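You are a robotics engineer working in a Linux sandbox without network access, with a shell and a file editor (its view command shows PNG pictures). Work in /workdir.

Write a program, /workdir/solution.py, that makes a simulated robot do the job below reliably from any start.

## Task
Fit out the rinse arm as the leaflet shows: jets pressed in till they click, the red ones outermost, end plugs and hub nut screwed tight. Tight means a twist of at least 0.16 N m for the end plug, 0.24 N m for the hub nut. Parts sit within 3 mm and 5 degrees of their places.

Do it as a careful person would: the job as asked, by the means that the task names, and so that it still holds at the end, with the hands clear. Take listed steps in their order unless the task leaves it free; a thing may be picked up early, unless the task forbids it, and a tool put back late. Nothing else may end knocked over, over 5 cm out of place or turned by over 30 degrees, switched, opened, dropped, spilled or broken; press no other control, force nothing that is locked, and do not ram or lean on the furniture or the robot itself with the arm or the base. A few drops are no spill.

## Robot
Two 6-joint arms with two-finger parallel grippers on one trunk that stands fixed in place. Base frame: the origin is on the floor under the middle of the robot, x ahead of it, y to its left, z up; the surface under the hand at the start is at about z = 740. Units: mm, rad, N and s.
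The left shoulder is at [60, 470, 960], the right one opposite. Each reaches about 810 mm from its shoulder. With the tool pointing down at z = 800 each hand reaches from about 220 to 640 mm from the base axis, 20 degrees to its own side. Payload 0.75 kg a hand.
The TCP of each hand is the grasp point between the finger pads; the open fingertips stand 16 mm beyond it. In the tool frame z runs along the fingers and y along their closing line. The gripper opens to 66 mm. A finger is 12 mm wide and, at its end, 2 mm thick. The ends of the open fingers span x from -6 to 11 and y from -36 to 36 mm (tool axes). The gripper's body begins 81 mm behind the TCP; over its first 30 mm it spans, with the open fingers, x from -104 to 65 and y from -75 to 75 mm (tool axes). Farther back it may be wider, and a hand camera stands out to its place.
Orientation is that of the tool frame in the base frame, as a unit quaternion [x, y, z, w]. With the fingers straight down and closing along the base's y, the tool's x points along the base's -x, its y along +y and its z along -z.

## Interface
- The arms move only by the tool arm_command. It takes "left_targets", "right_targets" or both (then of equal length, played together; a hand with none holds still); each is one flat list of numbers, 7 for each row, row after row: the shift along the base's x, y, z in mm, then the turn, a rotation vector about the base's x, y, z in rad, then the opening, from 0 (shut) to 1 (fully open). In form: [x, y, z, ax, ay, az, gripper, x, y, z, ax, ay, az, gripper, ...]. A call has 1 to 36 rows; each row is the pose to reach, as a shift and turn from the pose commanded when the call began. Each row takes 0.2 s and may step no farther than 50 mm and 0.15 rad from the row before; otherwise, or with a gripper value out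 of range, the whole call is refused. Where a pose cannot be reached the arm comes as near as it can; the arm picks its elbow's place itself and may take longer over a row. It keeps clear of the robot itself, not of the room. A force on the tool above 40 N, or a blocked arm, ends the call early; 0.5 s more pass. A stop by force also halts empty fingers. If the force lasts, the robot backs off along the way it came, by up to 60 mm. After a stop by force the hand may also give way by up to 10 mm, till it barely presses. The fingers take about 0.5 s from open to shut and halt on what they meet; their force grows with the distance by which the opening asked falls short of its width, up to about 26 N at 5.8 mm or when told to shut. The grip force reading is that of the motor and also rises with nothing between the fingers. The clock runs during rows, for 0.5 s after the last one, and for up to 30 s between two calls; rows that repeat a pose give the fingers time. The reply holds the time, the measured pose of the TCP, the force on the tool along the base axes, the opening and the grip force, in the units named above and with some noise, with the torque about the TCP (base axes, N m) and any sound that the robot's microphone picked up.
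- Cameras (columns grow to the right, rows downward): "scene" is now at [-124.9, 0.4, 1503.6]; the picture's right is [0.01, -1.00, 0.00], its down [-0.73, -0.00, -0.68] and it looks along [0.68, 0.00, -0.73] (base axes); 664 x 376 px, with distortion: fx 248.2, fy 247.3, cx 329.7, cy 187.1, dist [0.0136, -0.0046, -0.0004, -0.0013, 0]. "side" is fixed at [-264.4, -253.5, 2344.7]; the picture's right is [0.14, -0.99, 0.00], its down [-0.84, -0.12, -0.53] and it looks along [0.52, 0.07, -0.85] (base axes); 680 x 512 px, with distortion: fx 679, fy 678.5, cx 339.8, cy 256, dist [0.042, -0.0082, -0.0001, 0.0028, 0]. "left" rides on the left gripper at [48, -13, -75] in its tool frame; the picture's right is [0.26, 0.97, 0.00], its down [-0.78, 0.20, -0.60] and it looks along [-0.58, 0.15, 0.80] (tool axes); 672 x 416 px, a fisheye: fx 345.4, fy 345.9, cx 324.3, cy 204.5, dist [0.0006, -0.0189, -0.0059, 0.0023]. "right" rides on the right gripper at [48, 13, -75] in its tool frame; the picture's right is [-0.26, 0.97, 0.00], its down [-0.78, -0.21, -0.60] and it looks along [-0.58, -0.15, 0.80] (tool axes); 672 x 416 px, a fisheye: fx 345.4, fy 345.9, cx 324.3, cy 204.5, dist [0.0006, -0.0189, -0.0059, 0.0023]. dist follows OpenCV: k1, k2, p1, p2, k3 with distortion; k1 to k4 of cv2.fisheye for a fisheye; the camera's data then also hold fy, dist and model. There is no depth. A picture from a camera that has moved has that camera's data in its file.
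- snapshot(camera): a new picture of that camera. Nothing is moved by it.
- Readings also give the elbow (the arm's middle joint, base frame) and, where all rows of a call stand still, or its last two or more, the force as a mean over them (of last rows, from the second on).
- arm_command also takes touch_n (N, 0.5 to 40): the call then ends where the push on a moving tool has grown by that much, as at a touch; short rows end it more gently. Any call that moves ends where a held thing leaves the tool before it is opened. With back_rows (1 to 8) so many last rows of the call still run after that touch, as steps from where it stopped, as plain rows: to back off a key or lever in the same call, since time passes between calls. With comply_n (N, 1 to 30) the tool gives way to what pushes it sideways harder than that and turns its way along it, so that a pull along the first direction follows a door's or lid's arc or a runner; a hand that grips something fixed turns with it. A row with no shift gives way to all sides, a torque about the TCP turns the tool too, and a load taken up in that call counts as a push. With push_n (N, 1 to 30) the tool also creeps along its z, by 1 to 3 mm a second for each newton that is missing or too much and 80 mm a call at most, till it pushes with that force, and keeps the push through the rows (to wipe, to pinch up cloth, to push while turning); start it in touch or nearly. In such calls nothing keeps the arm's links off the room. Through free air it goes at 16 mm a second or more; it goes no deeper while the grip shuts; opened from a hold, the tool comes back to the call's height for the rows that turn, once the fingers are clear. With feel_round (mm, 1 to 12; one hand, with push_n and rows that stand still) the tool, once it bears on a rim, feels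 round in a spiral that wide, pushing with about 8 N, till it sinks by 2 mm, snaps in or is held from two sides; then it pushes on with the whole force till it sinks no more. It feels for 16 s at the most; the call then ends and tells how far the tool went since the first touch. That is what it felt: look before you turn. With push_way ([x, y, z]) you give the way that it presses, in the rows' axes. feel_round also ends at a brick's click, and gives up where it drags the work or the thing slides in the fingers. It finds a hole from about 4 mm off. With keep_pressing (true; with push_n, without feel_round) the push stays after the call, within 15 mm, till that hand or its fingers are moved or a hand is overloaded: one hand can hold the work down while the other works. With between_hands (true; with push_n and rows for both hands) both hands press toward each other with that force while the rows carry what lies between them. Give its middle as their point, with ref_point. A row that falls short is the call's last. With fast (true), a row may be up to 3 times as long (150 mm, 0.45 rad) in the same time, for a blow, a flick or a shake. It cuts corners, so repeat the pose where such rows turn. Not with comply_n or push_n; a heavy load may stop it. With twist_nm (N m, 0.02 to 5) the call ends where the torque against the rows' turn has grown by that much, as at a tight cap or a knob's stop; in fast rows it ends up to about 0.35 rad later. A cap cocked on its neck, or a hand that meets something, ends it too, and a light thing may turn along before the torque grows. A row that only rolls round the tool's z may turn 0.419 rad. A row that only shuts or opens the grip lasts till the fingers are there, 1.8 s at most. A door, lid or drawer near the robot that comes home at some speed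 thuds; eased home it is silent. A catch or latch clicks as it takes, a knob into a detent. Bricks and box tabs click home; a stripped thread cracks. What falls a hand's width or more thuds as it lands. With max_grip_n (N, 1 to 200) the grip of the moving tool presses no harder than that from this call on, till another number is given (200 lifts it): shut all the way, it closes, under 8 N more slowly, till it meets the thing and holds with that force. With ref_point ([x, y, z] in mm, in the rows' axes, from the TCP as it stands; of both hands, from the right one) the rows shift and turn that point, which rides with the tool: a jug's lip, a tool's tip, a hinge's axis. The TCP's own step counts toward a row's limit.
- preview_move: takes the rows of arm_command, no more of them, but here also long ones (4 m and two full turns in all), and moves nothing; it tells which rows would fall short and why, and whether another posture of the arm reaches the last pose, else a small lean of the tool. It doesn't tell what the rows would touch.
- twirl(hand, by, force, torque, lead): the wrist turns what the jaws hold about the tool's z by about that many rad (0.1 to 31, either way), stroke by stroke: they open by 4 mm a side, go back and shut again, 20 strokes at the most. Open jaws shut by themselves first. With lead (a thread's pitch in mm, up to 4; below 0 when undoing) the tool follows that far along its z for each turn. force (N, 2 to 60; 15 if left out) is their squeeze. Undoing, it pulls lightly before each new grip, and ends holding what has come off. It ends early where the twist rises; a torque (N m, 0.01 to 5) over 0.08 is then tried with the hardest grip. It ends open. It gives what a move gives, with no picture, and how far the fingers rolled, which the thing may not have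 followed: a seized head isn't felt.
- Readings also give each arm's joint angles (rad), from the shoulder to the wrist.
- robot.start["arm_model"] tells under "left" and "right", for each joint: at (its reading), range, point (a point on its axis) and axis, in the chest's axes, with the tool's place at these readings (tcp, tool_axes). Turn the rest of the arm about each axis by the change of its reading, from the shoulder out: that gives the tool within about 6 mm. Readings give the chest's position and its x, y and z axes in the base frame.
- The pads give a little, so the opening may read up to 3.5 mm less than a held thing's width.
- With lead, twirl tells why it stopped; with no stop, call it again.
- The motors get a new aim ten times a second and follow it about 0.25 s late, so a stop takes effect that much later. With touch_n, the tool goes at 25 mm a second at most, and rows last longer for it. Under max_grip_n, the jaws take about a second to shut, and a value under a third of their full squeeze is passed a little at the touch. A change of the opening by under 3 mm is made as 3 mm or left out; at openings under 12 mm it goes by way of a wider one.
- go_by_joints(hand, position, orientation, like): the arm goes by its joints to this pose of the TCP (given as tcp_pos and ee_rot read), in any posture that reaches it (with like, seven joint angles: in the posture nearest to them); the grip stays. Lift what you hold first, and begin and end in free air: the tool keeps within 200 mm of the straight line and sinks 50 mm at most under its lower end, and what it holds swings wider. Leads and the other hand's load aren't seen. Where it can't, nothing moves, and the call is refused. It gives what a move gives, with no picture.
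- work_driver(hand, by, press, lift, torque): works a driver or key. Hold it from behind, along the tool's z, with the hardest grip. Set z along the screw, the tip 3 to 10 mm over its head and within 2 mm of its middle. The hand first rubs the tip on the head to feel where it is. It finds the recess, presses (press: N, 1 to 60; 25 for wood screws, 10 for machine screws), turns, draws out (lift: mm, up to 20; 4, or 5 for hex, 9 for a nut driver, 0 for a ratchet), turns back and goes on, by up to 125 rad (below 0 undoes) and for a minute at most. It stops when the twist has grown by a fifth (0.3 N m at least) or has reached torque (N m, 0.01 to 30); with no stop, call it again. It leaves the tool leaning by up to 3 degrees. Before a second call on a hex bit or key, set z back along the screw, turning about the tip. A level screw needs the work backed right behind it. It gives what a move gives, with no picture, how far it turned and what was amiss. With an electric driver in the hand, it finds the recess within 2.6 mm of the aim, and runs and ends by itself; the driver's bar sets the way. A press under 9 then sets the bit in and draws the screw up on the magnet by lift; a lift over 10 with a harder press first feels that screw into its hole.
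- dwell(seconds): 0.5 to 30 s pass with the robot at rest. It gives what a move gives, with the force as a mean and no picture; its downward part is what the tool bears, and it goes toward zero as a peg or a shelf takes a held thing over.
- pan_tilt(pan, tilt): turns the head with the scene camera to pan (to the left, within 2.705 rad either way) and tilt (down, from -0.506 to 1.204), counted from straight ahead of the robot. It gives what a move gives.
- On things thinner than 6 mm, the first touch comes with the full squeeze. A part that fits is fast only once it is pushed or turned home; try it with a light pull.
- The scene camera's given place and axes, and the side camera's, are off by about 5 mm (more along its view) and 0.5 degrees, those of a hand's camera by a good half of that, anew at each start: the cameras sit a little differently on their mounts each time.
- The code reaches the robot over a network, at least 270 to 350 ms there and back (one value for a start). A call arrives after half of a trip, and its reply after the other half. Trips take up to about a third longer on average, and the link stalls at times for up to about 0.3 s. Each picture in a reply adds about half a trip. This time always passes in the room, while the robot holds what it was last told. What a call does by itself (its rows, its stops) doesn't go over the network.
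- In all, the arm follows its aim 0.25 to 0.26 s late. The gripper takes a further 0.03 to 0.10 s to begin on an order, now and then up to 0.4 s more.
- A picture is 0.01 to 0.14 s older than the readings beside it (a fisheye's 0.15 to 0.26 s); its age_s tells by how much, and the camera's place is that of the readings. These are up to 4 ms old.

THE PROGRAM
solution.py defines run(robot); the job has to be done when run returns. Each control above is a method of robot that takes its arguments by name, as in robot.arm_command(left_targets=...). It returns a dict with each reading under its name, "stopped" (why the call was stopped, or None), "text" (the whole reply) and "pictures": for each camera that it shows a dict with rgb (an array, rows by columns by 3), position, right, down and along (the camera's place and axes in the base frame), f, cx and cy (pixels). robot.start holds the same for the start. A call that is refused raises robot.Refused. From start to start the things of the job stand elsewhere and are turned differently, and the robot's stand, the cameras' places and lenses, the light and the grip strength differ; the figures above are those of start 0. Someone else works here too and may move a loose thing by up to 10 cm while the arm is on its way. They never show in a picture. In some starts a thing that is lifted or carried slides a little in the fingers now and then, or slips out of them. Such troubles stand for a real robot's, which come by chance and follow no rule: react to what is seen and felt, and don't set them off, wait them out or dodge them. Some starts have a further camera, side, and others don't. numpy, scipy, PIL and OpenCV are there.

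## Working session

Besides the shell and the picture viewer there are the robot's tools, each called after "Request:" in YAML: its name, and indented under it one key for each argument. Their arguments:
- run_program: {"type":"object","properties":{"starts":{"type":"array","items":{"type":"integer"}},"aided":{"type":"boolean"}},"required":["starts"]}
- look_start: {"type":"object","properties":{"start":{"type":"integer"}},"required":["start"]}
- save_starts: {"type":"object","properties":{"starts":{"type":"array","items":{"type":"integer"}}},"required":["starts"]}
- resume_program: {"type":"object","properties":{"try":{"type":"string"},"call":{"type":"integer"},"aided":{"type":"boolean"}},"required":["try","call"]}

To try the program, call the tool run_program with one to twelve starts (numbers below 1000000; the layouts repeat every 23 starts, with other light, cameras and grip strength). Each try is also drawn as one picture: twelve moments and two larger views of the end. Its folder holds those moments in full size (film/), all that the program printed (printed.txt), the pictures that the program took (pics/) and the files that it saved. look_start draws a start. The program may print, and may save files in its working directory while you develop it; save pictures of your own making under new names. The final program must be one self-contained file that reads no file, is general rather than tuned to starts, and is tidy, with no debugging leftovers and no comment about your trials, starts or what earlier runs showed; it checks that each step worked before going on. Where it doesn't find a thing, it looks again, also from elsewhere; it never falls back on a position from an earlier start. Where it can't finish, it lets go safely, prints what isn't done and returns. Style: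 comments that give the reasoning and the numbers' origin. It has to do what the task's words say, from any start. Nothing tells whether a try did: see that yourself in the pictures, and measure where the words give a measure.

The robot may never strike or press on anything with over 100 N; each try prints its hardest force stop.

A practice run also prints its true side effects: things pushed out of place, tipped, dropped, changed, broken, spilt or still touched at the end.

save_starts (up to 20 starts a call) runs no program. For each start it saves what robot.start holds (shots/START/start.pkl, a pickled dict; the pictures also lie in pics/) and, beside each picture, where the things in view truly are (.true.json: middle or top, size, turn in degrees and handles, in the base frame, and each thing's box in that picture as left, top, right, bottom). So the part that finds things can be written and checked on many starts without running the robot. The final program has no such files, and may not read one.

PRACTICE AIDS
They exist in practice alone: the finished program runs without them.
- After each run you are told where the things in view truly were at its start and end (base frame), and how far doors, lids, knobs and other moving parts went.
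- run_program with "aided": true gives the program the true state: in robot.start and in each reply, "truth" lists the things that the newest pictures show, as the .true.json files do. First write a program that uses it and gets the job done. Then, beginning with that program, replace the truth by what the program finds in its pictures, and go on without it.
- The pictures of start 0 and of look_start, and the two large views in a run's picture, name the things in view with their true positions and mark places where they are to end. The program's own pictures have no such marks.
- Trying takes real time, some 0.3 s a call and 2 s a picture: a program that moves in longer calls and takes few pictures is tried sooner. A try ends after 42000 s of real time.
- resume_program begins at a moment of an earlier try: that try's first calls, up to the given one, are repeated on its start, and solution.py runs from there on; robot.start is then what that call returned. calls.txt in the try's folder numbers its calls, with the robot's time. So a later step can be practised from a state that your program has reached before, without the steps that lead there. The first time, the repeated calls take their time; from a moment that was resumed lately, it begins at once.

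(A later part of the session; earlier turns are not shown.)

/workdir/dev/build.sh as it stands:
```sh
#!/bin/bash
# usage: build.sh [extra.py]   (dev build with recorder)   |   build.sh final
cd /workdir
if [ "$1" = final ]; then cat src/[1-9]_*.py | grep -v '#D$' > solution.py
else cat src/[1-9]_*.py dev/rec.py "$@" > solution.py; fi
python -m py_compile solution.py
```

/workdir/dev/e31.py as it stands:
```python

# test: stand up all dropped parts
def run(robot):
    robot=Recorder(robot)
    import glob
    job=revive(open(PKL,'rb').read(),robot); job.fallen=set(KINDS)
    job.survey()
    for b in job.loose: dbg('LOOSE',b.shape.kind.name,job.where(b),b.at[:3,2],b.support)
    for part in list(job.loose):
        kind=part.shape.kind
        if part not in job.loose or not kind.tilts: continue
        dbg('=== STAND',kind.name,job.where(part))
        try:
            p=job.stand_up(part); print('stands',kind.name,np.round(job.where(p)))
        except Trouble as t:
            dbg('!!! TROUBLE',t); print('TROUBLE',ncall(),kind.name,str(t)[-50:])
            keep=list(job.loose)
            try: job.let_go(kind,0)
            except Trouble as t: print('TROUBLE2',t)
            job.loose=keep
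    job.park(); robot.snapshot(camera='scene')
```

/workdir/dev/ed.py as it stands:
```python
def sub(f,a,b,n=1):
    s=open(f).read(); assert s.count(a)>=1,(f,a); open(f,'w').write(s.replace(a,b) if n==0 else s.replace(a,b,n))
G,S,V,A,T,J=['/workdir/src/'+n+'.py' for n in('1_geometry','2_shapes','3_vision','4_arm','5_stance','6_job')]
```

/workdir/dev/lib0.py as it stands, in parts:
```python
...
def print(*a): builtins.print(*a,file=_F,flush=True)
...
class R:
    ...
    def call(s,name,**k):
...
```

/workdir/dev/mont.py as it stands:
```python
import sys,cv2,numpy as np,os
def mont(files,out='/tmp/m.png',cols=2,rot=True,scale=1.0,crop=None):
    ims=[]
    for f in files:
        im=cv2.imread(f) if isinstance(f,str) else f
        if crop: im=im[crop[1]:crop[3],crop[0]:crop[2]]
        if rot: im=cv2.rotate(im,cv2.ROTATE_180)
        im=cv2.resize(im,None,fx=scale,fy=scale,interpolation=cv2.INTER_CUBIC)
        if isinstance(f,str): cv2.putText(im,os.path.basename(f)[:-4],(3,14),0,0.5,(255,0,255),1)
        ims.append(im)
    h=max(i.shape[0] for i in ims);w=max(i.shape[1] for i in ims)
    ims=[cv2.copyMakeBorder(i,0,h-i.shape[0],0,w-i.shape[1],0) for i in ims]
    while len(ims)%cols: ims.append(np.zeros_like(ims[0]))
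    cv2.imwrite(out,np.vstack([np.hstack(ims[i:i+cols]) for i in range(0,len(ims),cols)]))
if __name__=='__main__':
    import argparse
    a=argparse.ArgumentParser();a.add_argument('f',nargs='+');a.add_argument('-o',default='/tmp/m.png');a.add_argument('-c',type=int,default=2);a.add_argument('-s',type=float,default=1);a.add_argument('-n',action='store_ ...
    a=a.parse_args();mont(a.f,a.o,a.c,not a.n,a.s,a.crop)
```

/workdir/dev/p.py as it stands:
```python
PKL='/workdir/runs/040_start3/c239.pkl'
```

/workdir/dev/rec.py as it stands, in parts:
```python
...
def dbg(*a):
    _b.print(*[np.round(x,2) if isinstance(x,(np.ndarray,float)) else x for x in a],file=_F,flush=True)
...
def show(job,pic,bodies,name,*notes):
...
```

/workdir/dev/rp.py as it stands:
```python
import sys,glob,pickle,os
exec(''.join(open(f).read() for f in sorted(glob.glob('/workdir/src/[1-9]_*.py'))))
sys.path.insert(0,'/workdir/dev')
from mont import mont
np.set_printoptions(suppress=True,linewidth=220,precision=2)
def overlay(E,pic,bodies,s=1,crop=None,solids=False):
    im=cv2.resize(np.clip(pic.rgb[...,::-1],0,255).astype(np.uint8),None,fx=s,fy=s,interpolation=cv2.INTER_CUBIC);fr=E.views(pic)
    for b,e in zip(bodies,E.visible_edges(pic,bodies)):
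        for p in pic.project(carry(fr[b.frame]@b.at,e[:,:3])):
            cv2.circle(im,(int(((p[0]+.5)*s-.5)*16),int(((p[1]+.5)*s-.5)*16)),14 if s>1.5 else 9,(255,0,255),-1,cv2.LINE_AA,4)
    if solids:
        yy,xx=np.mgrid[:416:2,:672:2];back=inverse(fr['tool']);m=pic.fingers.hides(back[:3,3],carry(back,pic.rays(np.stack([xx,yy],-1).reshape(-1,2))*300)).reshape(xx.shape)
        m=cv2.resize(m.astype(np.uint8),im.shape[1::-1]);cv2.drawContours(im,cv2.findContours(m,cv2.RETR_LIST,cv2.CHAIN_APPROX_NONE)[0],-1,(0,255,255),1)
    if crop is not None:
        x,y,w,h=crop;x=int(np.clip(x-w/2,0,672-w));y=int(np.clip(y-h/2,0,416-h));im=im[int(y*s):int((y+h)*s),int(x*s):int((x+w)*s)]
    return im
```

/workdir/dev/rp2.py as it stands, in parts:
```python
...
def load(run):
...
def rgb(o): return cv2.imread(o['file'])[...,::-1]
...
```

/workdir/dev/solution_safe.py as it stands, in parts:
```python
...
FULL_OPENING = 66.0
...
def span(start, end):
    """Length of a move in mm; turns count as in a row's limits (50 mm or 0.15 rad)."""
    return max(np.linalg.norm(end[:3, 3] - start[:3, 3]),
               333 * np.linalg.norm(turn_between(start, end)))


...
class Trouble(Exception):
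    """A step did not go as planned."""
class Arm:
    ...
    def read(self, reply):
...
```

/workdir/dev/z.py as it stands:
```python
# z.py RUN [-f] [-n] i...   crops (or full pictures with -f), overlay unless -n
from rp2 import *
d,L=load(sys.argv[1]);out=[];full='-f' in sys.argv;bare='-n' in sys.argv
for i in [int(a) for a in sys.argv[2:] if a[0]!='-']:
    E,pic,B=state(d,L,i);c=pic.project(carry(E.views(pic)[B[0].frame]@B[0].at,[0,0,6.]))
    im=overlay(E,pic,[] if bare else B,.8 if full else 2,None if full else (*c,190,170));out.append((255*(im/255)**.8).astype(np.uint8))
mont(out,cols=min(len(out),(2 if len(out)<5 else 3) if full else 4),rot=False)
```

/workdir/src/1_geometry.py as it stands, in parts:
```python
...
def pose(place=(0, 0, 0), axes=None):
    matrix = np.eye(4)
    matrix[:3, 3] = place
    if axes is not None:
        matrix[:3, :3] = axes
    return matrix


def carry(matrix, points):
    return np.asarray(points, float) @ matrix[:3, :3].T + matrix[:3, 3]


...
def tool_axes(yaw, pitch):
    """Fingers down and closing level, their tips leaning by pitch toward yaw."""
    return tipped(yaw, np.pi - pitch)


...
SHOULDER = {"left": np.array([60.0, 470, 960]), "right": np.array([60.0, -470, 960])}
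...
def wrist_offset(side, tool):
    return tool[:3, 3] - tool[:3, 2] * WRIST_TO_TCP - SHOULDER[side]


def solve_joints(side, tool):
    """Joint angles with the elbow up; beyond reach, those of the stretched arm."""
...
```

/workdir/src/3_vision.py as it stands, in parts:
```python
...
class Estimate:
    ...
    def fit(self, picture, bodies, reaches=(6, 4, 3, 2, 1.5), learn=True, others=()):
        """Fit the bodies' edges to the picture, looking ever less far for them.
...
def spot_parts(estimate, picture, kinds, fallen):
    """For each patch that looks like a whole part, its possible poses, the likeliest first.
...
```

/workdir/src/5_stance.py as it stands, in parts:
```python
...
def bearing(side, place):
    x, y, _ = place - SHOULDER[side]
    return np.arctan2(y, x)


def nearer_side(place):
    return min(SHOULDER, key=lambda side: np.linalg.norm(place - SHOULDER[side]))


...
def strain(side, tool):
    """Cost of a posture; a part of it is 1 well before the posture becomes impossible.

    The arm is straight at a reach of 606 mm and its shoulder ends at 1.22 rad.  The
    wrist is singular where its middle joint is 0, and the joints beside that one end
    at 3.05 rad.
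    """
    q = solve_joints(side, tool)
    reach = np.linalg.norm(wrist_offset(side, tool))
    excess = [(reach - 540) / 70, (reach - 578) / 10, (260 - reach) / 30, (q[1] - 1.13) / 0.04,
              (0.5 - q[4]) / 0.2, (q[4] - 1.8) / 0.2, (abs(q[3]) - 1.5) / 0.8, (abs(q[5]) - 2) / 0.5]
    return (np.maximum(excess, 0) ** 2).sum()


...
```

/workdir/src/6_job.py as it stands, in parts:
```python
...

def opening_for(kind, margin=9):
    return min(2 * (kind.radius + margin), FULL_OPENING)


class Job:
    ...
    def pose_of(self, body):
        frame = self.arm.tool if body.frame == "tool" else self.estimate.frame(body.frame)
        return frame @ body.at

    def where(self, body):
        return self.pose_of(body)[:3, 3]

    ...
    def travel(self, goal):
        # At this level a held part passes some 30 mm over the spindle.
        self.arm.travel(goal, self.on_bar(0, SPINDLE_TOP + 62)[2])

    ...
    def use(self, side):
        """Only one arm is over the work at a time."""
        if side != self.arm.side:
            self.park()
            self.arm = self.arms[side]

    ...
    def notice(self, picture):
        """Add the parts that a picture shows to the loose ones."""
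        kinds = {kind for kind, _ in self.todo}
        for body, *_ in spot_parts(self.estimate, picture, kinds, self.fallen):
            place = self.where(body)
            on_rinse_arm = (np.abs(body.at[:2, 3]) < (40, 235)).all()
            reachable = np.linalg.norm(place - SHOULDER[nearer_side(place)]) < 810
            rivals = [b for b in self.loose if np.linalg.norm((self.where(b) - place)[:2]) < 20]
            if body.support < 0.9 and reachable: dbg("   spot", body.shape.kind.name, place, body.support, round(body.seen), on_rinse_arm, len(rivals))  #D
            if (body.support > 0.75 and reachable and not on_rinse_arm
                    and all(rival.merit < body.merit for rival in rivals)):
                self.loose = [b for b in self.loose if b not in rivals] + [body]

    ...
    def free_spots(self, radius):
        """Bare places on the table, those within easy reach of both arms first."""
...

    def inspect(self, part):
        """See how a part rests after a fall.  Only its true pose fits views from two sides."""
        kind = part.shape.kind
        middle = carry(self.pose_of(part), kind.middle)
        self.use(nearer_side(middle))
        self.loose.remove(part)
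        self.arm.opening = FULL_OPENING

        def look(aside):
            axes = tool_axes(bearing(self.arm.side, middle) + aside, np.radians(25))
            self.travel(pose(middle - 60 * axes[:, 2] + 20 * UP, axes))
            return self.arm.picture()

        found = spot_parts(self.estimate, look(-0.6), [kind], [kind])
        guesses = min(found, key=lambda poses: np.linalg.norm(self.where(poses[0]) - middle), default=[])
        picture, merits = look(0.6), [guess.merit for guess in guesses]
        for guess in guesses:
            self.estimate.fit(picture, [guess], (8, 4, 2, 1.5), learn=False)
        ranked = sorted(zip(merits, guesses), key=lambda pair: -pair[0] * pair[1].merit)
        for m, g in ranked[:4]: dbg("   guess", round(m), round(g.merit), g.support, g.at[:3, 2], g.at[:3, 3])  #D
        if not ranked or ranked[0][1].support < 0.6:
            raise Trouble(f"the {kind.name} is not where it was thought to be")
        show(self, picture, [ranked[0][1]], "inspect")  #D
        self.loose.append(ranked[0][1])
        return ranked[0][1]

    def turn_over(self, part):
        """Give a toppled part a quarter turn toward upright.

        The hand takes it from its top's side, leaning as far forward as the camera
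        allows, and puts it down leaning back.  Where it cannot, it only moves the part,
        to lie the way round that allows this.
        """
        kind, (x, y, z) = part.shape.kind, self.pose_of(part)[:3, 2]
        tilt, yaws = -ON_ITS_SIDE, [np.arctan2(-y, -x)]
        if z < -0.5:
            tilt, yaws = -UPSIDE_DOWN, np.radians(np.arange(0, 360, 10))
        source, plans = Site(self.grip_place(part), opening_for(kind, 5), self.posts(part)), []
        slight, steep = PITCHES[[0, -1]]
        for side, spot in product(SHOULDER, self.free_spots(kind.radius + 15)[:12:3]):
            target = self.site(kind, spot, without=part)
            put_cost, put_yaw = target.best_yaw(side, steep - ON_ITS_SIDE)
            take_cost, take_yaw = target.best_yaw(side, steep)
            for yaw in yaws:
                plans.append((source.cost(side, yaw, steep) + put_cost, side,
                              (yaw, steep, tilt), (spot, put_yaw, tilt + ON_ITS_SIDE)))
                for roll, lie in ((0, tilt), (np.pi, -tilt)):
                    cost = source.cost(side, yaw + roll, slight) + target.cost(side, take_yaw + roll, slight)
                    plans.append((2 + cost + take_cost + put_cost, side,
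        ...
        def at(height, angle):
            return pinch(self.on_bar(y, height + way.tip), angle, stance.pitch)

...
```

```bash
cd /workdir; grep -v '>>' runs/042_start3/log.txt | cut -c1-150 | sed -n '121,400p' | grep -v 'approach\| table \|gap' | awk '/guess/{n++; if(n>2) next} !/guess/{n=0} {print}'; cd dev; sed -n 1,40p rp2.py
```

```text
   guess 20 117 0.89 [-0.89 -0.46  0.  ] [-244.88   73.75    8.57]
   guess 42 13 0.52 [0.89 0.46 0.  ] [-254.88   68.28    8.75]
189 inspect [-244.9   73.8    8.5] lean[-50.5 -27.1] T[-3. -4.  1.] 90 sup 0.88/188
turn over right 2.32 [ 28.25  10.   -90.  ] [470.   -80.   739.56] [ 88.57 -90.  ]
203 held [ 1.5  0.  13.7] lean[-50.7 -26.7] T[-2. -4.  2.] 90 sup 0.92/230 moved [0.63 0.01 0.25]
205 held [ 1.5 -0.  13.6] lean[ -1.4 -57.3] T[-2. -5.  1.] 91 sup 0.97/229 moved [ 0.03 -0.04 -0.1 ]
   guess 136 141 0.95 [-0.02 -1.    0.  ] [-123.79   65.61    8.66]
   guess 9 44 0.72 [0.04 1.   0.  ] [-124.17   54.97    8.59]
220 inspect [-123.8   65.6    8.7] lean[ -0.8 -57.3] T[-2. -6.  1.] 90 sup 0.95/175
turn over right 0.35 [ 89.24  50.   -90.  ] [310.     0.   739.58] [206.99   0.  ]
235 held [ 1.2  0.3 17.4] lean[ -0.1 -57.3] T[-3. -5.  1.] 90 sup 0.92/202 moved [-0.72  0.26 -0.41]
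238 held [ 1.3  0.2 17.4] lean[-0.2 -0.5] T[-1. -4. -0.] 0 sup 0.93/202 moved [ 0.09 -0.05 -0.03]
   guess 51 0 0.0 [-0.79 -0.61  0.  ] [-41.46 155.63   8.75]
   guess 47 0 0.0 [0.59 0.81 0.  ] [-50.15 147.47   8.75]
!!! TROUBLE the blue jet is not where it was thought to be
=== STAND blue jet [ 377.93 -123.61  748.32]
   guess 141 123 0.92 [0.43 0.9  0.  ] [-208.25   21.59    8.63]
   guess 30 123 0.92 [0.43 0.9  0.  ] [-208.26   21.55    8.68]
275 inspect [-208.3   21.6    8.6] lean[24.1 52. ] T[-3. -5.  1.] 90 sup 0.92/168
turn over right 2.79 [65.15 10.   90.  ] [330.   -20.   739.47] [179.04  90.  ]
291 held [ 7.2  0.1 10.5] lean[24.8 51.7] T[-3. -5.  1.] 90 sup 1.00/172 moved [-1.51  0.06  0.01]
294 held [ 7.2  0.1 10.4] lean[-57.3   0.5] T[-2. -5.  1.] 89 sup 0.95/172 moved [-0.02  0.01 -0.08]
   guess 166 144 0.89 [-1.    0.03  0.  ] [-255.77  121.48    8.49]
   guess 4 144 0.89 [-1.    0.03  0.  ] [-255.78  121.34    8.66]
311 inspect [-255.8  121.5    8.5] lean[-57.3   1.2] T[-2. -3.  1.] 90 sup 0.89/225
turn over left 0.06 [ -1.2  50.  -90. ] [430.  -80.  739.5] [98.93  0.  ]
331 held [-0.7 -0.2 15.5] lean[-57.3   1.7] T[-1. -5.  0.] 91 sup 0.94/176 moved [-0.04 -0.22  0.1 ]
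334 held [-0.6 -0.3 15.3] lean[0.3 0.2] T[-3. -5. -1.] 1 sup 0.88/183 moved [ 0.12 -0.04 -0.24]
   guess 183 152 0.96 [0. 0. 1.] [-157.93   62.86    7.8 ]
   guess 26 3 0.36 [-0.99 -0.12  0.  ] [-149.01   64.76    8.86]
349 inspect [-157.9   62.9    7.8] lean[0. 0.] T[-3. -5.  1.] 0 sup 0.96/182
=== STAND end plug [ 453.72 -230.25  753.52]
   guess 192 153 0.92 [0.99 0.13 0.  ] [-133.5   -86.79   14.89]
   guess 175 153 0.92 [0.99 0.13 0.  ] [-133.51  -86.8    14.91]
353 inspect [-133.5  -86.8   14.9] lean[56.7  8. ] T[-5. -5. -0.] 90 sup 0.92/213
turn over right 2.74 [ 8. 10. 90.] [310.   -40.   739.44] [174.83  90.  ]
371 held [ 7.8  0.2 10.7] lean[56.7  8.2] T[-2. -5. -0.] 89 sup 0.84/248 moved [ 0.34  0.18 -0.3 ]
374 held [ 7.8  0.2 10.7] lean[-57.    5.3] T[-3. -4. -1.] 91 sup 0.90/248 moved [-0.01  0.03 -0.01]
   guess 182 116 0.86 [-0.99  0.13  0.  ] [-277.43  106.     14.19]
   guess 180 116 0.86 [-0.99  0.13  0.  ] [-277.43  106.     14.2 ]
391 inspect [-277.4  106.    14.2] lean[-56.9   7.1] T[-2. -3.  0.] 90 sup 0.86/214
turn over left 0.29 [ -7.08  50.   -90.  ] [490.   -60.   739.46] [109.05   0.  ]
406 held [ 0.9  0.  18.5] lean[-56.9   6.5] T[-1. -5.  1.] 93 sup 0.95/269 moved [-0.57  0.05 -0.07]
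411 held [ 0.9  0.1 18.2] lean[ 1.1 -1.7] T[-3. -6. -1.] 2 sup 0.95/269 moved [-0.    0.05 -0.31]
   guess 205 189 0.97 [0. 0. 1.] [-96.03  82.46   8.13]
   guess 23 6 0.4 [1.   0.08 0.  ] [-102.     81.2    14.37]
425 inspect [-96.   82.5   8.1] lean[0. 0.] T[-2. -5.  1.] 0 sup 0.97/212
=== STAND end plug [692.83 465.64 769.57]
!!! TROUBLE the end plug is not where it was thought to be
=== STAND bearing bush [493.31  68.06 739.46]
   guess 319 410 0.99 [0. 0. 1.] [-92.3  212.75   0.44]
   guess 24 2 0.28 [-0.22  0.98  0.  ] [-90.91 204.26  12.28]
437 inspect [-92.3 212.7   0.4] lean[0. 0.] T[-1. -6.  0.] 0 sup 0.99/427
=== STAND end plug [470.3   33.15 755.41]
   guess 157 184 0.98 [0. 0. 1.] [-112.51  172.15    8.29]
   guess 38 3 0.36 [-0.31  0.95  0.  ] [-110.7   166.12   14.19]
441 inspect [-112.5  172.1    8.3] lean[0. 0.] T[-1. -6.  1.] 0 sup 0.98/199
=== STAND blue jet [ 326.1  -130.06  764.26]
   guess 5 33 0.66 [0.59 0.8  0.  ] [-266.72    3.27   24.81]
   guess 32 2 0.3 [-1.   -0.02  0.  ] [-256.32    7.91   24.84]
446 inspect [-266.7    3.3   24.8] lean[33.7 46.4] T[-3. -3.  2.] 157 sup 0.66/175
turn over right 2.64 [54.03 10.   90.  ] [330.   -20.   739.45] [179.04  90.  ]
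!!! TROUBLE the blue jet is not where it was thought to be
=== STAND blue jet [535.     5.26 748.29]
   guess 100 113 0.89 [-0.71 -0.71  0.  ] [-42.26 156.61   9.01]
   guess 106 101 0.87 [-0.71 -0.71  0.  ] [-42.23 156.6    8.96]
457 inspect [-42.3 156.6   9. ] lean[-40.3 -40.8] T[-2. -7.  1.] 90 sup 0.89/177
!!! TROUBLE the fallen blue jet is out of reach
from rp import *
def load(run):
    d=sorted(glob.glob(f'/workdir/runs/{run}*'))[0];L=[];f=open(d+'/log.pkl','rb')
    while True:
        try:L.append(pickle.load(f))
        except EOFError:break
    files=sorted((p for p in glob.glob(d+'/pics/*.png') if not os.path.basename(p).startswith('000_')),key=lambda p:int(os.path.basename(p).split('_')[0]));k=0
    for n,kw,o in L:
        if n=='snapshot': o['file']=files[k] if k<len(files) else None;k+=1
    return d,L
def rgb(o): return cv2.imread(o['file'])[...,::-1]
def kind_of(n): return next(k for k in KINDS if k.name==n)
def state(d,L,i):
    st,cov,an,side,q,B=pickle.load(open(f'{d}/s{i:03d}.pkl','rb'));E=Estimate();E.state,E.covariance,E.anchor,E.bar_known=st,cov,an,True
    j=i
    while side+'_finger_gap' not in L[j][2]:j-=1
    B=[Body((kind_of(k).whole if w else kind_of(k).seated) if k else bar_shape(()),f,at) for f,at,k,w in B]
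    return E,Picture({**L[i][2]['pictures'][side],'rgb':rgb(L[i][2])},side,q,L[j][2][side+'_finger_gap']),B
```

```bash
cd /workdir/dev; cat > z2.py <<'EOF'
# z2.py RUN call...  raw pictures side by side
from rp2 import *
d,L=load(sys.argv[1]);out=[]
for i in map(int,sys.argv[2:]):
    while L[i][0]!='snapshot': i-=1
    im=cv2.resize(rgb(L[i][2]),None,fx=.62,fy=.62,interpolation=cv2.INTER_AREA).copy();cv2.putText(im,str(i),(4,16),0,.6,(255,255,0),2);out.append(im)
mont(out,cols=min(3,len(out)),rot=False)
EOF
python - <<'EOF'
from rp2 import *
d,L=load('042_start3');print([i for i,l in enumerate(L) if l[0]=='snapshot' and (55<i<110 or 250<i<270 or i>425)])
EOF
grep -n '>>' ../runs/042_start3/log.txt | cut -c1-140 | awk '{k=$4$5$6; c[k]++; if(c[k]<3) print}'; python z2.py 042_start3 62 64 105 107 266 268 444 446 449
```

```text
[57, 59, 62, 64, 67, 69, 75, 80, 83, 105, 107, 266, 268, 428, 430, 435, 437, 439, 441, 444, 446, 449, 455, 457, 462]
85:   >> 82 right hand out of reach, approached as far as the arm can: row 5 (row 5: the arm would meet the robot's body; short by 5.0 mm an
87:   >> 84 right hand out of reach, approached as far as the arm can: row 6 (row 6: the arm would meet the robot's body; short by 8.0 mm an
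97:   >> 98 heard: thud
174:   >> 260 heard: thud
205:   >> 324 the left wrist leant on something, up to 5 N
206:   >> 325 the left wrist leant on something, up to 5 N
240:   >> 394 left hand out of reach, approached as far as the arm can: row 3 (row 3: the arm would meet the robot's body; short by 7.0 mm a
```

View /tmp/m.png

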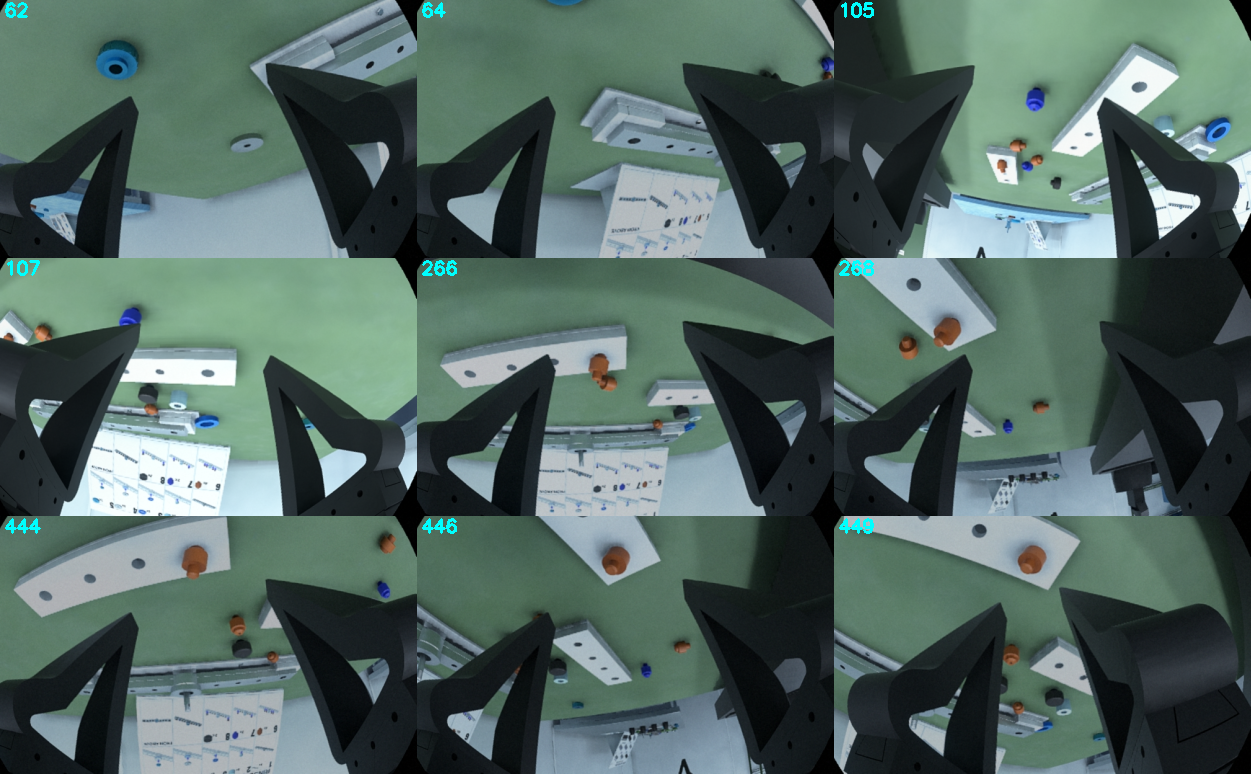

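```bash
cd /workdir/dev; cat > ed42.py <<'EOF'
from ed import *
s=open(J).read();i=s.index('    def inspect(');j=s.index('    def turn_over(')
s=s[:i]+'''    def inspect(self, part):
        """See how a part rests after a fall.  Only its true pose fits views from two sides."""
        kind = part.shape.kind

        def look(body, aside):
            middle = carry(self.pose_of(body), kind.middle)
            axes = tool_axes(bearing(self.arm.side, middle) + aside, np.radians(20))
            self.travel(pose(middle - 60 * axes[:, 2], axes))
            return self.arm.picture()

        self.loose.remove(part)
        self.use(nearer_side(self.where(part)))
        self.arm.opening = FULL_OPENING
        patches = list(spot_parts(self.estimate, look(part, -0.6), [kind], [kind]))
        if patches:
            guesses = min(patches, key=lambda poses: span(pose(poses[0].at[:3, 3]), pose(part.at[:3, 3])))
            picture, merits = look(guesses[0], 0.6), []
            for guess in guesses:
                before = guess.merit
                self.estimate.fit(picture, [guess], (8, 4, 2, 1.5), learn=False)
                merits.append(before * guess.merit)
            part = guesses[np.argmax(merits)]
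            for i in np.argsort(merits)[::-1][:3]: dbg("   guess", round(merits[i] ** 0.5), guesses[i].support, guesses[i].at[:3, 2], guesses[i].at[:3, 3])  #D
            show(self, picture, [part], "inspect")  #D
            if part.support > 0.7:
                self.loose.append(part)
                return part
        raise Trouble(f"the {kind.name} is not where it was thought to be")

'''+s[j:]
open(J,'w').write(s)
sub(J,'span(pose(poses[0].at[:3, 3]), pose(part.at[:3, 3]))','apart(poses[0], part)')
sub(J,'''def opening_for(''','''def apart(first, second):
    """How far two loose parts stand from each other."""
    return np.linalg.norm((first.at - second.at)[:2, 3])


def opening_for(''')
sub(J,'''rivals = [b for b in self.loose if np.linalg.norm((self.where(b) - place)[:2]) < 20]''','''rivals = [other for other in self.loose if apart(other, body) < 20]''')
sub(T,'''    at 3.05 rad.
    """
    q = solve_joints(side, tool)
    reach = np.linalg.norm(wrist_offset(side, tool))
    excess = [(reach - 540) / 70, (reach - 578) / 10, (260 - reach) / 30, (q[1] - 1.13) / 0.04,
              (0.5 - q[4]) / 0.2, (q[4] - 1.8) / 0.2, (abs(q[3]) - 1.5) / 0.8, (abs(q[5]) - 2) / 0.5]
''','''    at 3.05 rad.  The hand meets the trunk with the wrist some 220 mm from its axis.
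    """
    q, wrist = solve_joints(side, tool), wrist_offset(side, tool)
    reach, from_trunk = np.linalg.norm(wrist), np.linalg.norm((wrist + SHOULDER[side])[:2])
    excess = [(reach - 540) / 70, (reach - 578) / 10, (260 - reach) / 30, (280 - from_trunk) / 25,
              (q[1] - 1.13) / 0.04, (0.5 - q[4]) / 0.2, (q[4] - 1.8) / 0.2,
              (abs(q[3]) - 1.5) / 0.8, (abs(q[5]) - 2) / 0.5]
''')
sub(J,'self.free_spots(kind.radius + 15)[:12:3]):\n            target','self.free_spots(kind.radius + 15)[:30:3]):\n            target')
EOF
python ed42.py; echo "PKL='/workdir/runs/040_start14/c234.pkl'" > p.py; ./build.sh dev/p.py dev/e31.py
```

```text
(no output)
```

Request:
resume_program:
  try: "040_start14"
  call: 234
  aided: true

```text
start 14: the program ran to its end; ended at 1387 s after 360 calls; force stops 1, the hardest at 46 N; side effects: ra plug on the floor; picture: runs/043_start14/film.png
truly, at the start (base frame, mm): bearing bush middle [547.0, 119.0, 750.0], turned -64.0 degrees; hub seal middle [708.0, 182.0, 744.0], turned -111.0 degrees; hub cover middle [655.0, -489.0, 744.0], turned -126.0 degrees; red drive jet middle [380.0, -91.0, 760.0], turned -111.0 degrees; blue fan jet middle [396.0, -49.0, 760.0], turned -111.0 degrees; blue fan jet middle [363.0, -133.0, 760.0], turned -111.0 degrees; blue fan jet middle [484.0, -299.0, 760.0], turned -103.0 degrees; blue fan jet middle [495.0, -256.0, 760.0], turned -103.0 degrees; red drive jet middle [474.0, -343.0, 760.0], turned -103.0 degrees; end plug middle [416.0, 2.0, 759.0], turned -111.0 degrees; end plug middle [462.0, -397.0, 759.0], turned -103.0 degrees; hub nut middle [553.0, -490.0, 747.0], turned -62.0 degrees; left jet rack middle [391.0, -63.0, 748.0], turned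 -111.0 degrees; right jet rack middle [478.0, -329.0, 748.0], turned -103.0 degrees; rinse arm middle [585.0, -150.0, 785.0], turned -90.0 degrees
truly, at the end (base frame, mm): bearing bush middle [404.0, -180.0, 752.0], turned -110.0 degrees; hub seal middle [706.0, 182.0, 744.0], turned -111.0 degrees; hub cover middle [654.0, -487.0, 744.0], turned -125.0 degrees; red drive jet middle [318.0, -118.0, 753.0], turned 17.0 degrees; blue fan jet middle [476.0, 61.0, 753.0], turned 45.0 degrees; blue fan jet middle [318.0, 2.0, 753.0], turned 79.0 degrees; blue fan jet middle [487.0, -294.0, 760.0], turned -102.0 degrees; blue fan jet middle [377.0, 82.0, 753.0], turned -106.0 degrees; red drive jet middle [316.0, 61.0, 753.0], turned 80.0 degrees; end plug middle [449.0, -71.0, 751.0], turned -50.0 degrees; end plug middle [-915.0, 1129.0, 14.0], turned -69.0 degrees; hub nut middle [618.0, -441.0, 747.0], turned 114.0 degrees; right jet rack middle [480.0, -324.0, 748.0], turned -103.0 degrees; rinse arm middle [585.0, -150.0, 785.0], turned -90.0 degrees
stands blue jet [ 482. -295.  753.]
stands blue jet [372.  81. 745.]
stands blue jet [471.  60. 745.]
stands red jet [311.  61. 745.]
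stands blue jet [312.   1. 746.]
stands red jet [ 312. -118.  745.]
stands hub nut [ 612. -443.  737.]
TROUBLE 346 end plug the end plug is not where it was thought to be
stands blue jet [ 482. -295.  753.]
stands hub nut [ 612. -442.  737.]
```

```bash
cd /workdir; grep -n 'LOOSE\|STAND\|turn over\|>>\|!!!\|inspect' runs/043_start14/log.txt | cut -c1-165 | head -70; grep -n -i 'force\|stop' runs/043_start14/calls.txt | head -5
```

```text
46:LOOSE blue jet [ 484.6  -296.56  745.2 ] [0. 0. 1.] 1.0
47:LOOSE blue jet [ 485.11 -268.41  762.22] [-0.08  1.    0.  ] 0.95
48:LOOSE blue jet [ 487.83 -157.06  746.23] [0.08 1.   0.  ] 0.97
49:LOOSE red jet [ 490.05 -333.62  762.2 ] [0.77 0.63 0.  ] 0.94
50:LOOSE hub cover [ 646.51 -487.71  737.42] [0. 0. 1.] 0.96
51:LOOSE blue jet [ 375.37 -143.63  762.22] [ 0.92 -0.4   0.  ] 0.99
52:LOOSE red jet [ 438.17 -148.29  746.22] [0.81 0.58 0.  ] 0.99
53:LOOSE hub seal [675.31 178.44 753.41] [0. 0. 1.] 0.99
54:LOOSE hub nut [ 611.23 -441.93  737.41] [0. 0. 1.] 0.99
55:LOOSE end plug [442.72 -72.23 750.77] [ 0.  0. -1.] 0.87
56:LOOSE blue jet [ 471.53 -125.83  762.24] [ 0.06 -1.    0.  ] 1.0
57:LOOSE hub nut [ 592.44 -410.58  753.35] [0. 0. 1.] 0.79
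58:LOOSE hub seal [700.16 181.52 737.41] [0. 0. 1.] 0.99
59:=== STAND blue jet [ 484.6  -296.56  745.2 ]
63:44 inspect [ -96.5 -143.8   15.8] lean[0. 0.] T[6. 1. 2.] 0 sup 1.00/202
64:=== STAND blue jet [ 485.11 -268.41  762.22]
68:48 inspect [ -92.1 -117.4   24.2] lean[-5.6 57. ] T[5. 1. 3.] 90 sup 0.98/196
69:turn over right 0.91 [-84.34  50.   -90.  ] [370.   80.  737.4] [270.59   0.  ]
80:81 inspect [-207.3  231.6    7.9] lean[0. 0.] T[5. 1. 3.] 0 sup 1.00/188
81:=== STAND blue jet [ 487.82 -157.03  746.31]
85:86 inspect [-89.8  -6.1   8.7] lean[ 4.9 57.1] T[6. 0. 3.] 90 sup 0.95/194
86:turn over right 4.57 [85.05 10.   90.  ] [310.   -20.   737.49] [315.95  90.  ]
97:118 inspect [-269.1  131.     8.7] lean[ 41.5 -39.5] T[ 6. -0.  3.] 90 sup 0.92/205
98:turn over right 0.39 [136.37  50.   -90.  ] [470.    60.   737.49] [207.28   0.  ]
109:151 inspect [-108.3  210.9    7.9] lean[0. 0.] T[5. 1. 3.] 0 sup 0.97/190
110:=== STAND red jet [ 490.13 -333.63  762.28]
114:156 inspect [ -87.5 -182.4   24.6] lean[45.5 34.8] T[6. 0. 3.] 90 sup 0.96/196
115:turn over right 3.16 [37.44 10.   90.  ] [310.   -20.   737.48] [315.95  90.  ]
126:188 inspect [-268.5  131.     8.5] lean[ 40.9 -40.2] T[ 6. -0.  3.] 90 sup 0.95/215
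127:turn over right 0.75 [135.49  50.   -90.  ] [310.    60.   737.56] [279.75   0.  ]
138:221 inspect [-268.   211.3    7.9] lean[0. 0.] T[5. 0. 3.] 0 sup 0.97/188
139:=== STAND blue jet [ 375.46 -143.68  762.37]
143:226 inspect [-202.8    7.8   24.5] lean[ 51.8 -24.5] T[ 5. -0.  3.] 90 sup 0.93/218
144:turn over right 0.76 [154.67  50.   -90.  ] [310.     0.   737.55] [276.99   0.  ]
155:259 inspect [-266.5  151.7    7.9] lean[0. 0.] T[6. 1. 3.] 0 sup 0.95/191
156:=== STAND red jet [ 438.35 -148.34  746.47]
160:264 inspect [-140.4    3.1    8.7] lean[48.4 30.7] T[6. 0. 3.] 90 sup 0.97/190
161:turn over right 2.8 [32.36 10.   90.  ] [330.   -60.   737.66] [301.63  90.  ]
172:296 inspect [-247.3   91.4    8.6] lean[ 30.4 -48.6] T[5. 0. 3.] 90 sup 0.93/204
173:turn over right 0.47 [122.01  50.   -90.  ] [ 310.   -120.    737.71] [274.46   0.  ]
184:327 inspect [-266.5   33.     7.8] lean[0. 0.] T[ 6. -0.  3.] 0 sup 0.98/207
185:=== STAND hub nut [ 611.54 -441.96  737.66]
189:332 inspect [  33.8 -291.5   -0.4] lean[0. 0.] T[6. 2. 2.] 0 sup 0.93/578
190:=== STAND end plug [442.87 -72.33 751.03]
194:336 inspect [-135.9   78.8   14.1] lean[ 0. -0.] T[6. 1. 2.] 180 sup 0.77/238
195:turn over left 0.08 [ 340.   50. -180.] [510.   100.   737.66] [105.57 -90.  ]
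200:!!! TROUBLE the end plug is not where it was thought to be
201:=== STAND blue jet [ 471.7  -125.91  762.54]
205:354 inspect [ -96.7 -143.9   15.8] lean[0. 0.] T[5. 1. 2.] 0 sup 1.00/202
206:=== STAND hub nut [ 592.73 -410.62  753.66]
210:358 inspect [  33.9 -291.3   -0.3] lean[0. 0.] T[6. 1. 2.] 0 sup 0.95/573
```

```bash
cd /workdir; sed -n 190,200p runs/043_start14/log.txt | cut -c1-170; grep -c 'stop' runs/040_start14/log.txt; grep 'stop' runs/040_start14/log.txt | cut -c1-150 | head -3; cd dev; grep -n 'def mont' -A8 rp.py; python z.py 043_start14 336 339 341 346
```

```text
=== STAND end plug [442.87 -72.33 751.03]
   guess 80 0.77 [ 0. -0. -1.] [-135.89   78.84   14.1 ]
   guess 1 0.16 [ 0.91 -0.42  0.  ] [-146.18   77.9    14.03]
   guess 1 0.17 [-0.91 -0.42  0.  ] [-135.1    81.71   13.84]
336 inspect [-135.9   78.8   14.1] lean[ 0. -0.] T[6. 1. 2.] 180 sup 0.77/238
turn over left 0.08 [ 340.   50. -180.] [510.   100.   737.66] [105.57 -90.  ]
340 table [-137.1   79.3   14.4] lean[ 0. -0.] T[8. 0. 2.] 180 sup 0.61/227 moved [-1.26  0.46  0.28]
342 table [-137.3   79.4   14. ] lean[ 0. -0.] T[8. 0. 2.] 180 sup 0.57/273 moved [-0.16  0.1  -0.35]
   approach [ 0.97  0.13 -0.27]
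346 table [-136.5   79.1   13.9] lean[ 0. -0.] T[7. 1. 2.] 180 sup 0.42/330 moved [ 0.84 -0.27 -0.17]
!!! TROUBLE the end plug is not where it was thought to be
2
   >> 129 stopped in row 6 (right hand): the force on the tool passed its limit at 46 N (the readings are from after the stop); the commanded pose is 
!!! stopped in row 6 (right hand): the force on the tool passed its limit at 46 N (the readings are from after the stop); the commanded pose is now thTraceback (most recent call last):
  File "/workdir/dev/z.py", line 5, in <module>
    E,pic,B=state(d,L,i);c=pic.project(carry(E.views(pic)[B[0].frame]@B[0].at,[0,0,6.]))
            ~~~~~^^^^^^^
  File "/workdir/dev/rp2.py", line 14, in state
    st,cov,an,side,q,B=pickle.load(open(f'{d}/s{i:03d}.pkl','rb'));E=Estimate();E.state,E.covariance,E.anchor,E.bar_known=st,cov,an,True
                                   ~~~~^^^^^^^^^^^^^^^^^^^^^^^^^^
FileNotFoundError: [Errno 2] No such file or directory: '/workdir/runs/043_start14/s339.pkl'
```

View /tmp/m.png

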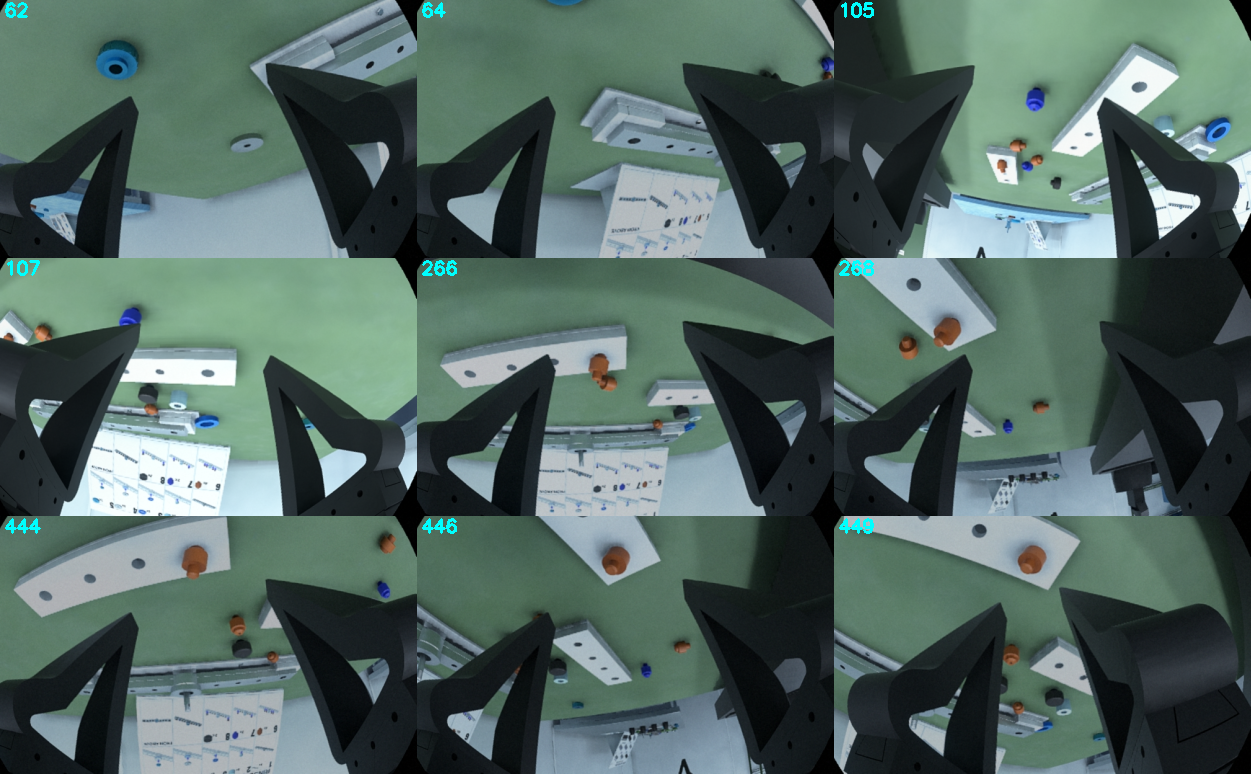

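```bash
cd /workdir/dev; python z.py 043_start14 336 340 342 346 && echo ok
```

```text
ok
```

View /tmp/m.png

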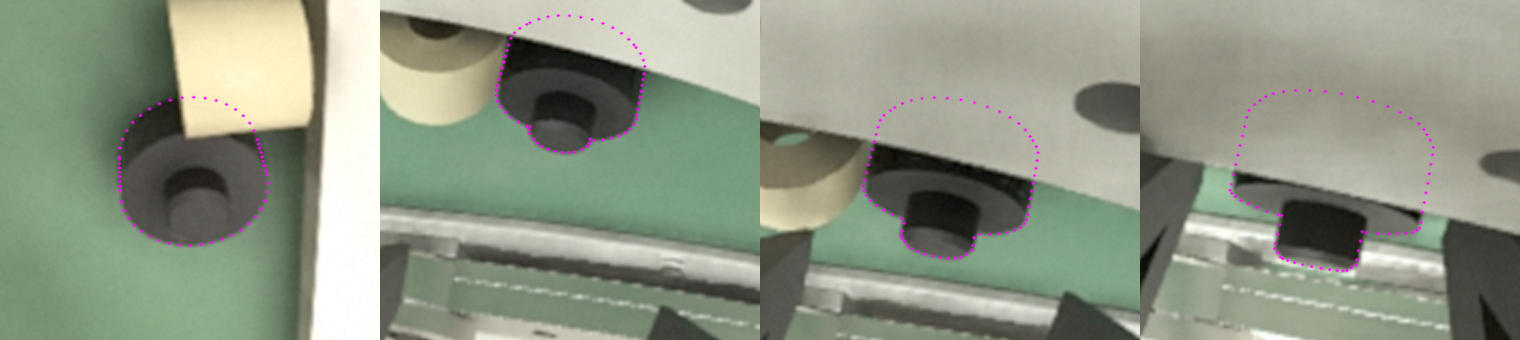

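```bash
cd /workdir/dev; sed -i 's/if part not in job.loose or not kind.tilts: continue/if part not in job.loose or kind not in ONLY: continue/' e31.py; echo "PKL='/workdir/runs/040_start3/c239.pkl';ONLY=[NUT]" > p.py; ./build.sh dev/p.py dev/e31.py
```

```text
(no output)
```

Request:
resume_program:
  try: "040_start3"
  call: 239
  aided: true

```text
start 3: the program ran to its end; ended at 955 s after 185 calls; force stops 0; side effects: none; picture: runs/044_start3/film.png
truly, at the start (base frame, mm): bearing bush middle [476.0, 101.0, 750.0], turned -57.0 degrees; hub seal middle [560.0, 155.0, 744.0], turned -123.0 degrees; hub cover middle [695.0, -463.0, 744.0], turned -66.0 degrees; red drive jet middle [408.0, 13.0, 760.0], turned -90.0 degrees; blue fan jet middle [408.0, 58.0, 760.0], turned -90.0 degrees; blue fan jet middle [408.0, -32.0, 760.0], turned -90.0 degrees; blue fan jet middle [328.0, -186.0, 760.0], turned -78.0 degrees; blue fan jet middle [318.0, -142.0, 760.0], turned -78.0 degrees; red drive jet middle [337.0, -230.0, 760.0], turned -78.0 degrees; end plug middle [408.0, 113.0, 759.0], turned -90.0 degrees; end plug middle [348.0, -284.0, 759.0], turned -78.0 degrees; hub nut middle [474.0, -397.0, 747.0], turned -71.0 degrees; right jet rack middle [334.0, -216.0, 748.0], turned -78.0 degrees; left jet rack middle [408.0, 43.0, 748.0], turned -90.0 degrees; rinse arm middle [585.0, -150.0, 785.0], turned -90.0 degrees
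truly, at the end (base frame, mm): bearing bush middle [492.0, 63.0, 750.0], turned -57.0 degrees; hub seal middle [586.0, 96.0, 748.0], turned -36.0 degrees; hub cover middle [692.0, -464.0, 744.0], turned -66.0 degrees; red drive jet middle [399.0, 29.0, 765.0], turned 172.0 degrees; blue fan jet middle [539.0, 3.0, 749.0], turned -45.0 degrees; blue fan jet middle [335.0, -78.0, 749.0], turned -63.0 degrees; blue fan jet middle [321.0, -142.0, 766.0], turned 92.0 degrees; blue fan jet middle [378.0, -124.0, 749.0], turned -26.0 degrees; red drive jet middle [370.0, -167.0, 749.0], turned -129.0 degrees; end plug middle [472.0, 22.0, 751.0], turned -91.0 degrees; end plug middle [453.0, -236.0, 754.0], turned -83.0 degrees; hub nut middle [311.0, 48.0, 755.0], turned -166.0 degrees; right jet rack middle [334.0, -214.0, 748.0], turned -78.0 degrees
TROUBLE 180 hub nut the hub nut is not where it was thought to be
```

```bash
cd /workdir; sed -n '/=== STAND/,$p' $(ls -d runs/044*)/log.txt | cut -c1-150 | grep -v approach
```

```text
=== STAND hub nut [ 507.54 -396.49  754.44]
   guess 350 0.88 [ 0. -0. -1.] [ -80.21 -252.8    15.63]
   guess 75 0.82 [0. 0. 1.] [ -81.37 -253.71   -1.39]
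   guess 2 0.18 [-0.81  0.59  0.  ] [ -79.43 -252.22   15.77]
44 inspect [ -80.2 -252.8   15.6] lean[0. 0.] T[-6. -5. -1.] 180 sup 0.88/557
turn over right 0.63 [  90.   50. -180.] [310.    60.   739.48] [279.75 -90.  ]
47 table [ -80.  -254.    15.7] lean[0. 0.] T[-7. -4. -1.] 180 sup 0.87/371 moved [ 0.25 -1.22  0.09]
49 table [ -79.9 -253.4   15.3] lean[0. 0.] T[-7. -4. -0.] 180 sup 0.92/595 moved [ 0.1   0.61 -0.38]
53 table [ -80.2 -253.2   15.1] lean[0. 0.] T[-6. -5. -0.] 180 sup 0.78/661 moved [-0.34  0.19 -0.26]
   gap 28.7
58 held [-0.5 -0.1 11.9] lean[0.5 0.1] T[-7. -5. -0.] 180 sup 0.92/592 moved [-0.54 -0.09 -0.19]
61 held [-0.4 -0.1 11.7] lean[-9.8 56.5] T[-1. -4.  1.] 90 sup 0.92/593 moved [ 0.13 -0.03 -0.18]
   guess 327 0.91 [-0.12  0.99  0.  ] [-277.32  207.94   15.33]
   guess 326 0.89 [-0.12  0.99  0.  ] [-277.26  207.93   15.27]
   guess 62 0.53 [ 0.12 -0.99  0.  ] [-279.07  226.71   15.06]
78 inspect [-277.3  207.9   15.3] lean[-7.4 56.8] T[-1. -6.  0.] 90 sup 0.91/488
turn over left 2.33 [-82.57  10.   -90.  ] [310.   -20.   739.57] [-107.97  -90.  ]
81 table [-276.5  208.1   15.1] lean[-7.4 56.8] T[-2. -6.  0.] 90 sup 0.92/479 moved [ 0.84  0.16 -0.19]
83 table [-276.2  208.    15. ] lean[-7.4 56.8] T[-2. -6.  1.] 90 sup 0.92/549 moved [ 0.31 -0.12 -0.16]
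87 table [-276.1  208.    15. ] lean[-7.6 56.8] T[-2. -6.  1.] 90 sup 0.87/727 moved [0.07 0.05 0.01]
   gap 28.7
92 held [-0.4 -0.  12.2] lean[-7.1 56.9] T[-1. -5.  0.] 90 sup 0.97/675 moved [ 0.54 -0.02 -0.26]
94 held [-0.3 -0.1 12.1] lean[18.  54.4] T[-2. -6.  0.] 90 sup 0.95/675 moved [ 0.05 -0.04 -0.14]
   guess 172 0.83 [-0.31 -0.95  0.  ] [-270.15  139.63   14.76]
   guess 45 0.92 [0.29 0.96 0.  ] [-275.87  121.32   14.98]
   guess 29 0.92 [0.3  0.95 0.  ] [-275.89  121.46   14.83]
110 inspect [-270.1  139.6   14.8] lean[-17.  -54.7] T[-4. -7.  1.] 90 sup 0.83/509
turn over right 2.3 [ 72.72  10.   -90.  ] [470.  -80.  739.5] [ 88.57 -90.  ]
113 table [-270.8  139.9   14.7] lean[-16.8 -54.8] T[-3. -7.  1.] 90 sup 0.79/493 moved [-0.61  0.25 -0.08]
115 table [-270.8  140.    14.3] lean[-16.7 -54.8] T[-3. -7.  1.] 90 sup 0.71/560 moved [-0.08  0.15 -0.35]
122 table [-270.7  139.9   14.1] lean[-16.9 -54.7] T[-3. -7.  1.] 90 sup 0.74/767 moved [ 0.15 -0.15 -0.21]
   gap 28.7
127 held [-2.8  0.  10.2] lean[-16.9 -54.7] T[-3. -7.  1.] 90 sup 0.77/704 moved [-1.1   0.   -0.29]
129 held [-2.9 -0.  10.3] lean[ -1.8 -57.3] T[-3. -9.  0.] 90 sup 0.75/695 moved [-0.04 -0.03  0.12]
   guess 256 0.9 [0.05 1.   0.  ] [-116.1    46.95   15.01]
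   guess 100 0.85 [-0.04 -1.    0.  ] [-115.25   66.04   14.84]
   guess 19 0.85 [-0.04 -1.    0.  ] [-115.27   65.98   14.95]
145 inspect [-116.1   47.    15. ] lean[ 2.2 57.3] T[-2. -4.  0.] 90 sup 0.90/527
turn over right 3.67 [-92.24  10.   -90.  ] [310.    60.   739.53] [104.75 -90.  ]
149 table [-115.9   48.9   14.5] lean[ 1.4 57.3] T[-2. -6.  1.] 90 sup 0.95/497 moved [ 0.2   1.95 -0.48]
151 table [-116.2   48.7   14.7] lean[ 1.6 57.3] T[-2. -6.  1.] 90 sup 0.95/557 moved [-0.25 -0.25  0.2 ]
157 table [-116.1   48.4   14.6] lean[ 1.6 57.3] T[-2. -6.  1.] 90 sup 0.77/783 moved [ 0.06 -0.21 -0.09]
   gap 28.7
162 held [-3.   0.   8.1] lean[ 1.7 57.3] T[-2. -6.  2.] 90 sup 0.91/711 moved [ 0.06  0.03 -0.28]
165 held [-3.   0.1  8. ] lean[ 14.6 -55.4] T[-1. -3.  1.] 90 sup 0.85/711 moved [ 0.02  0.05 -0.12]
!!! TROUBLE the hub nut is not where it was thought to be
```

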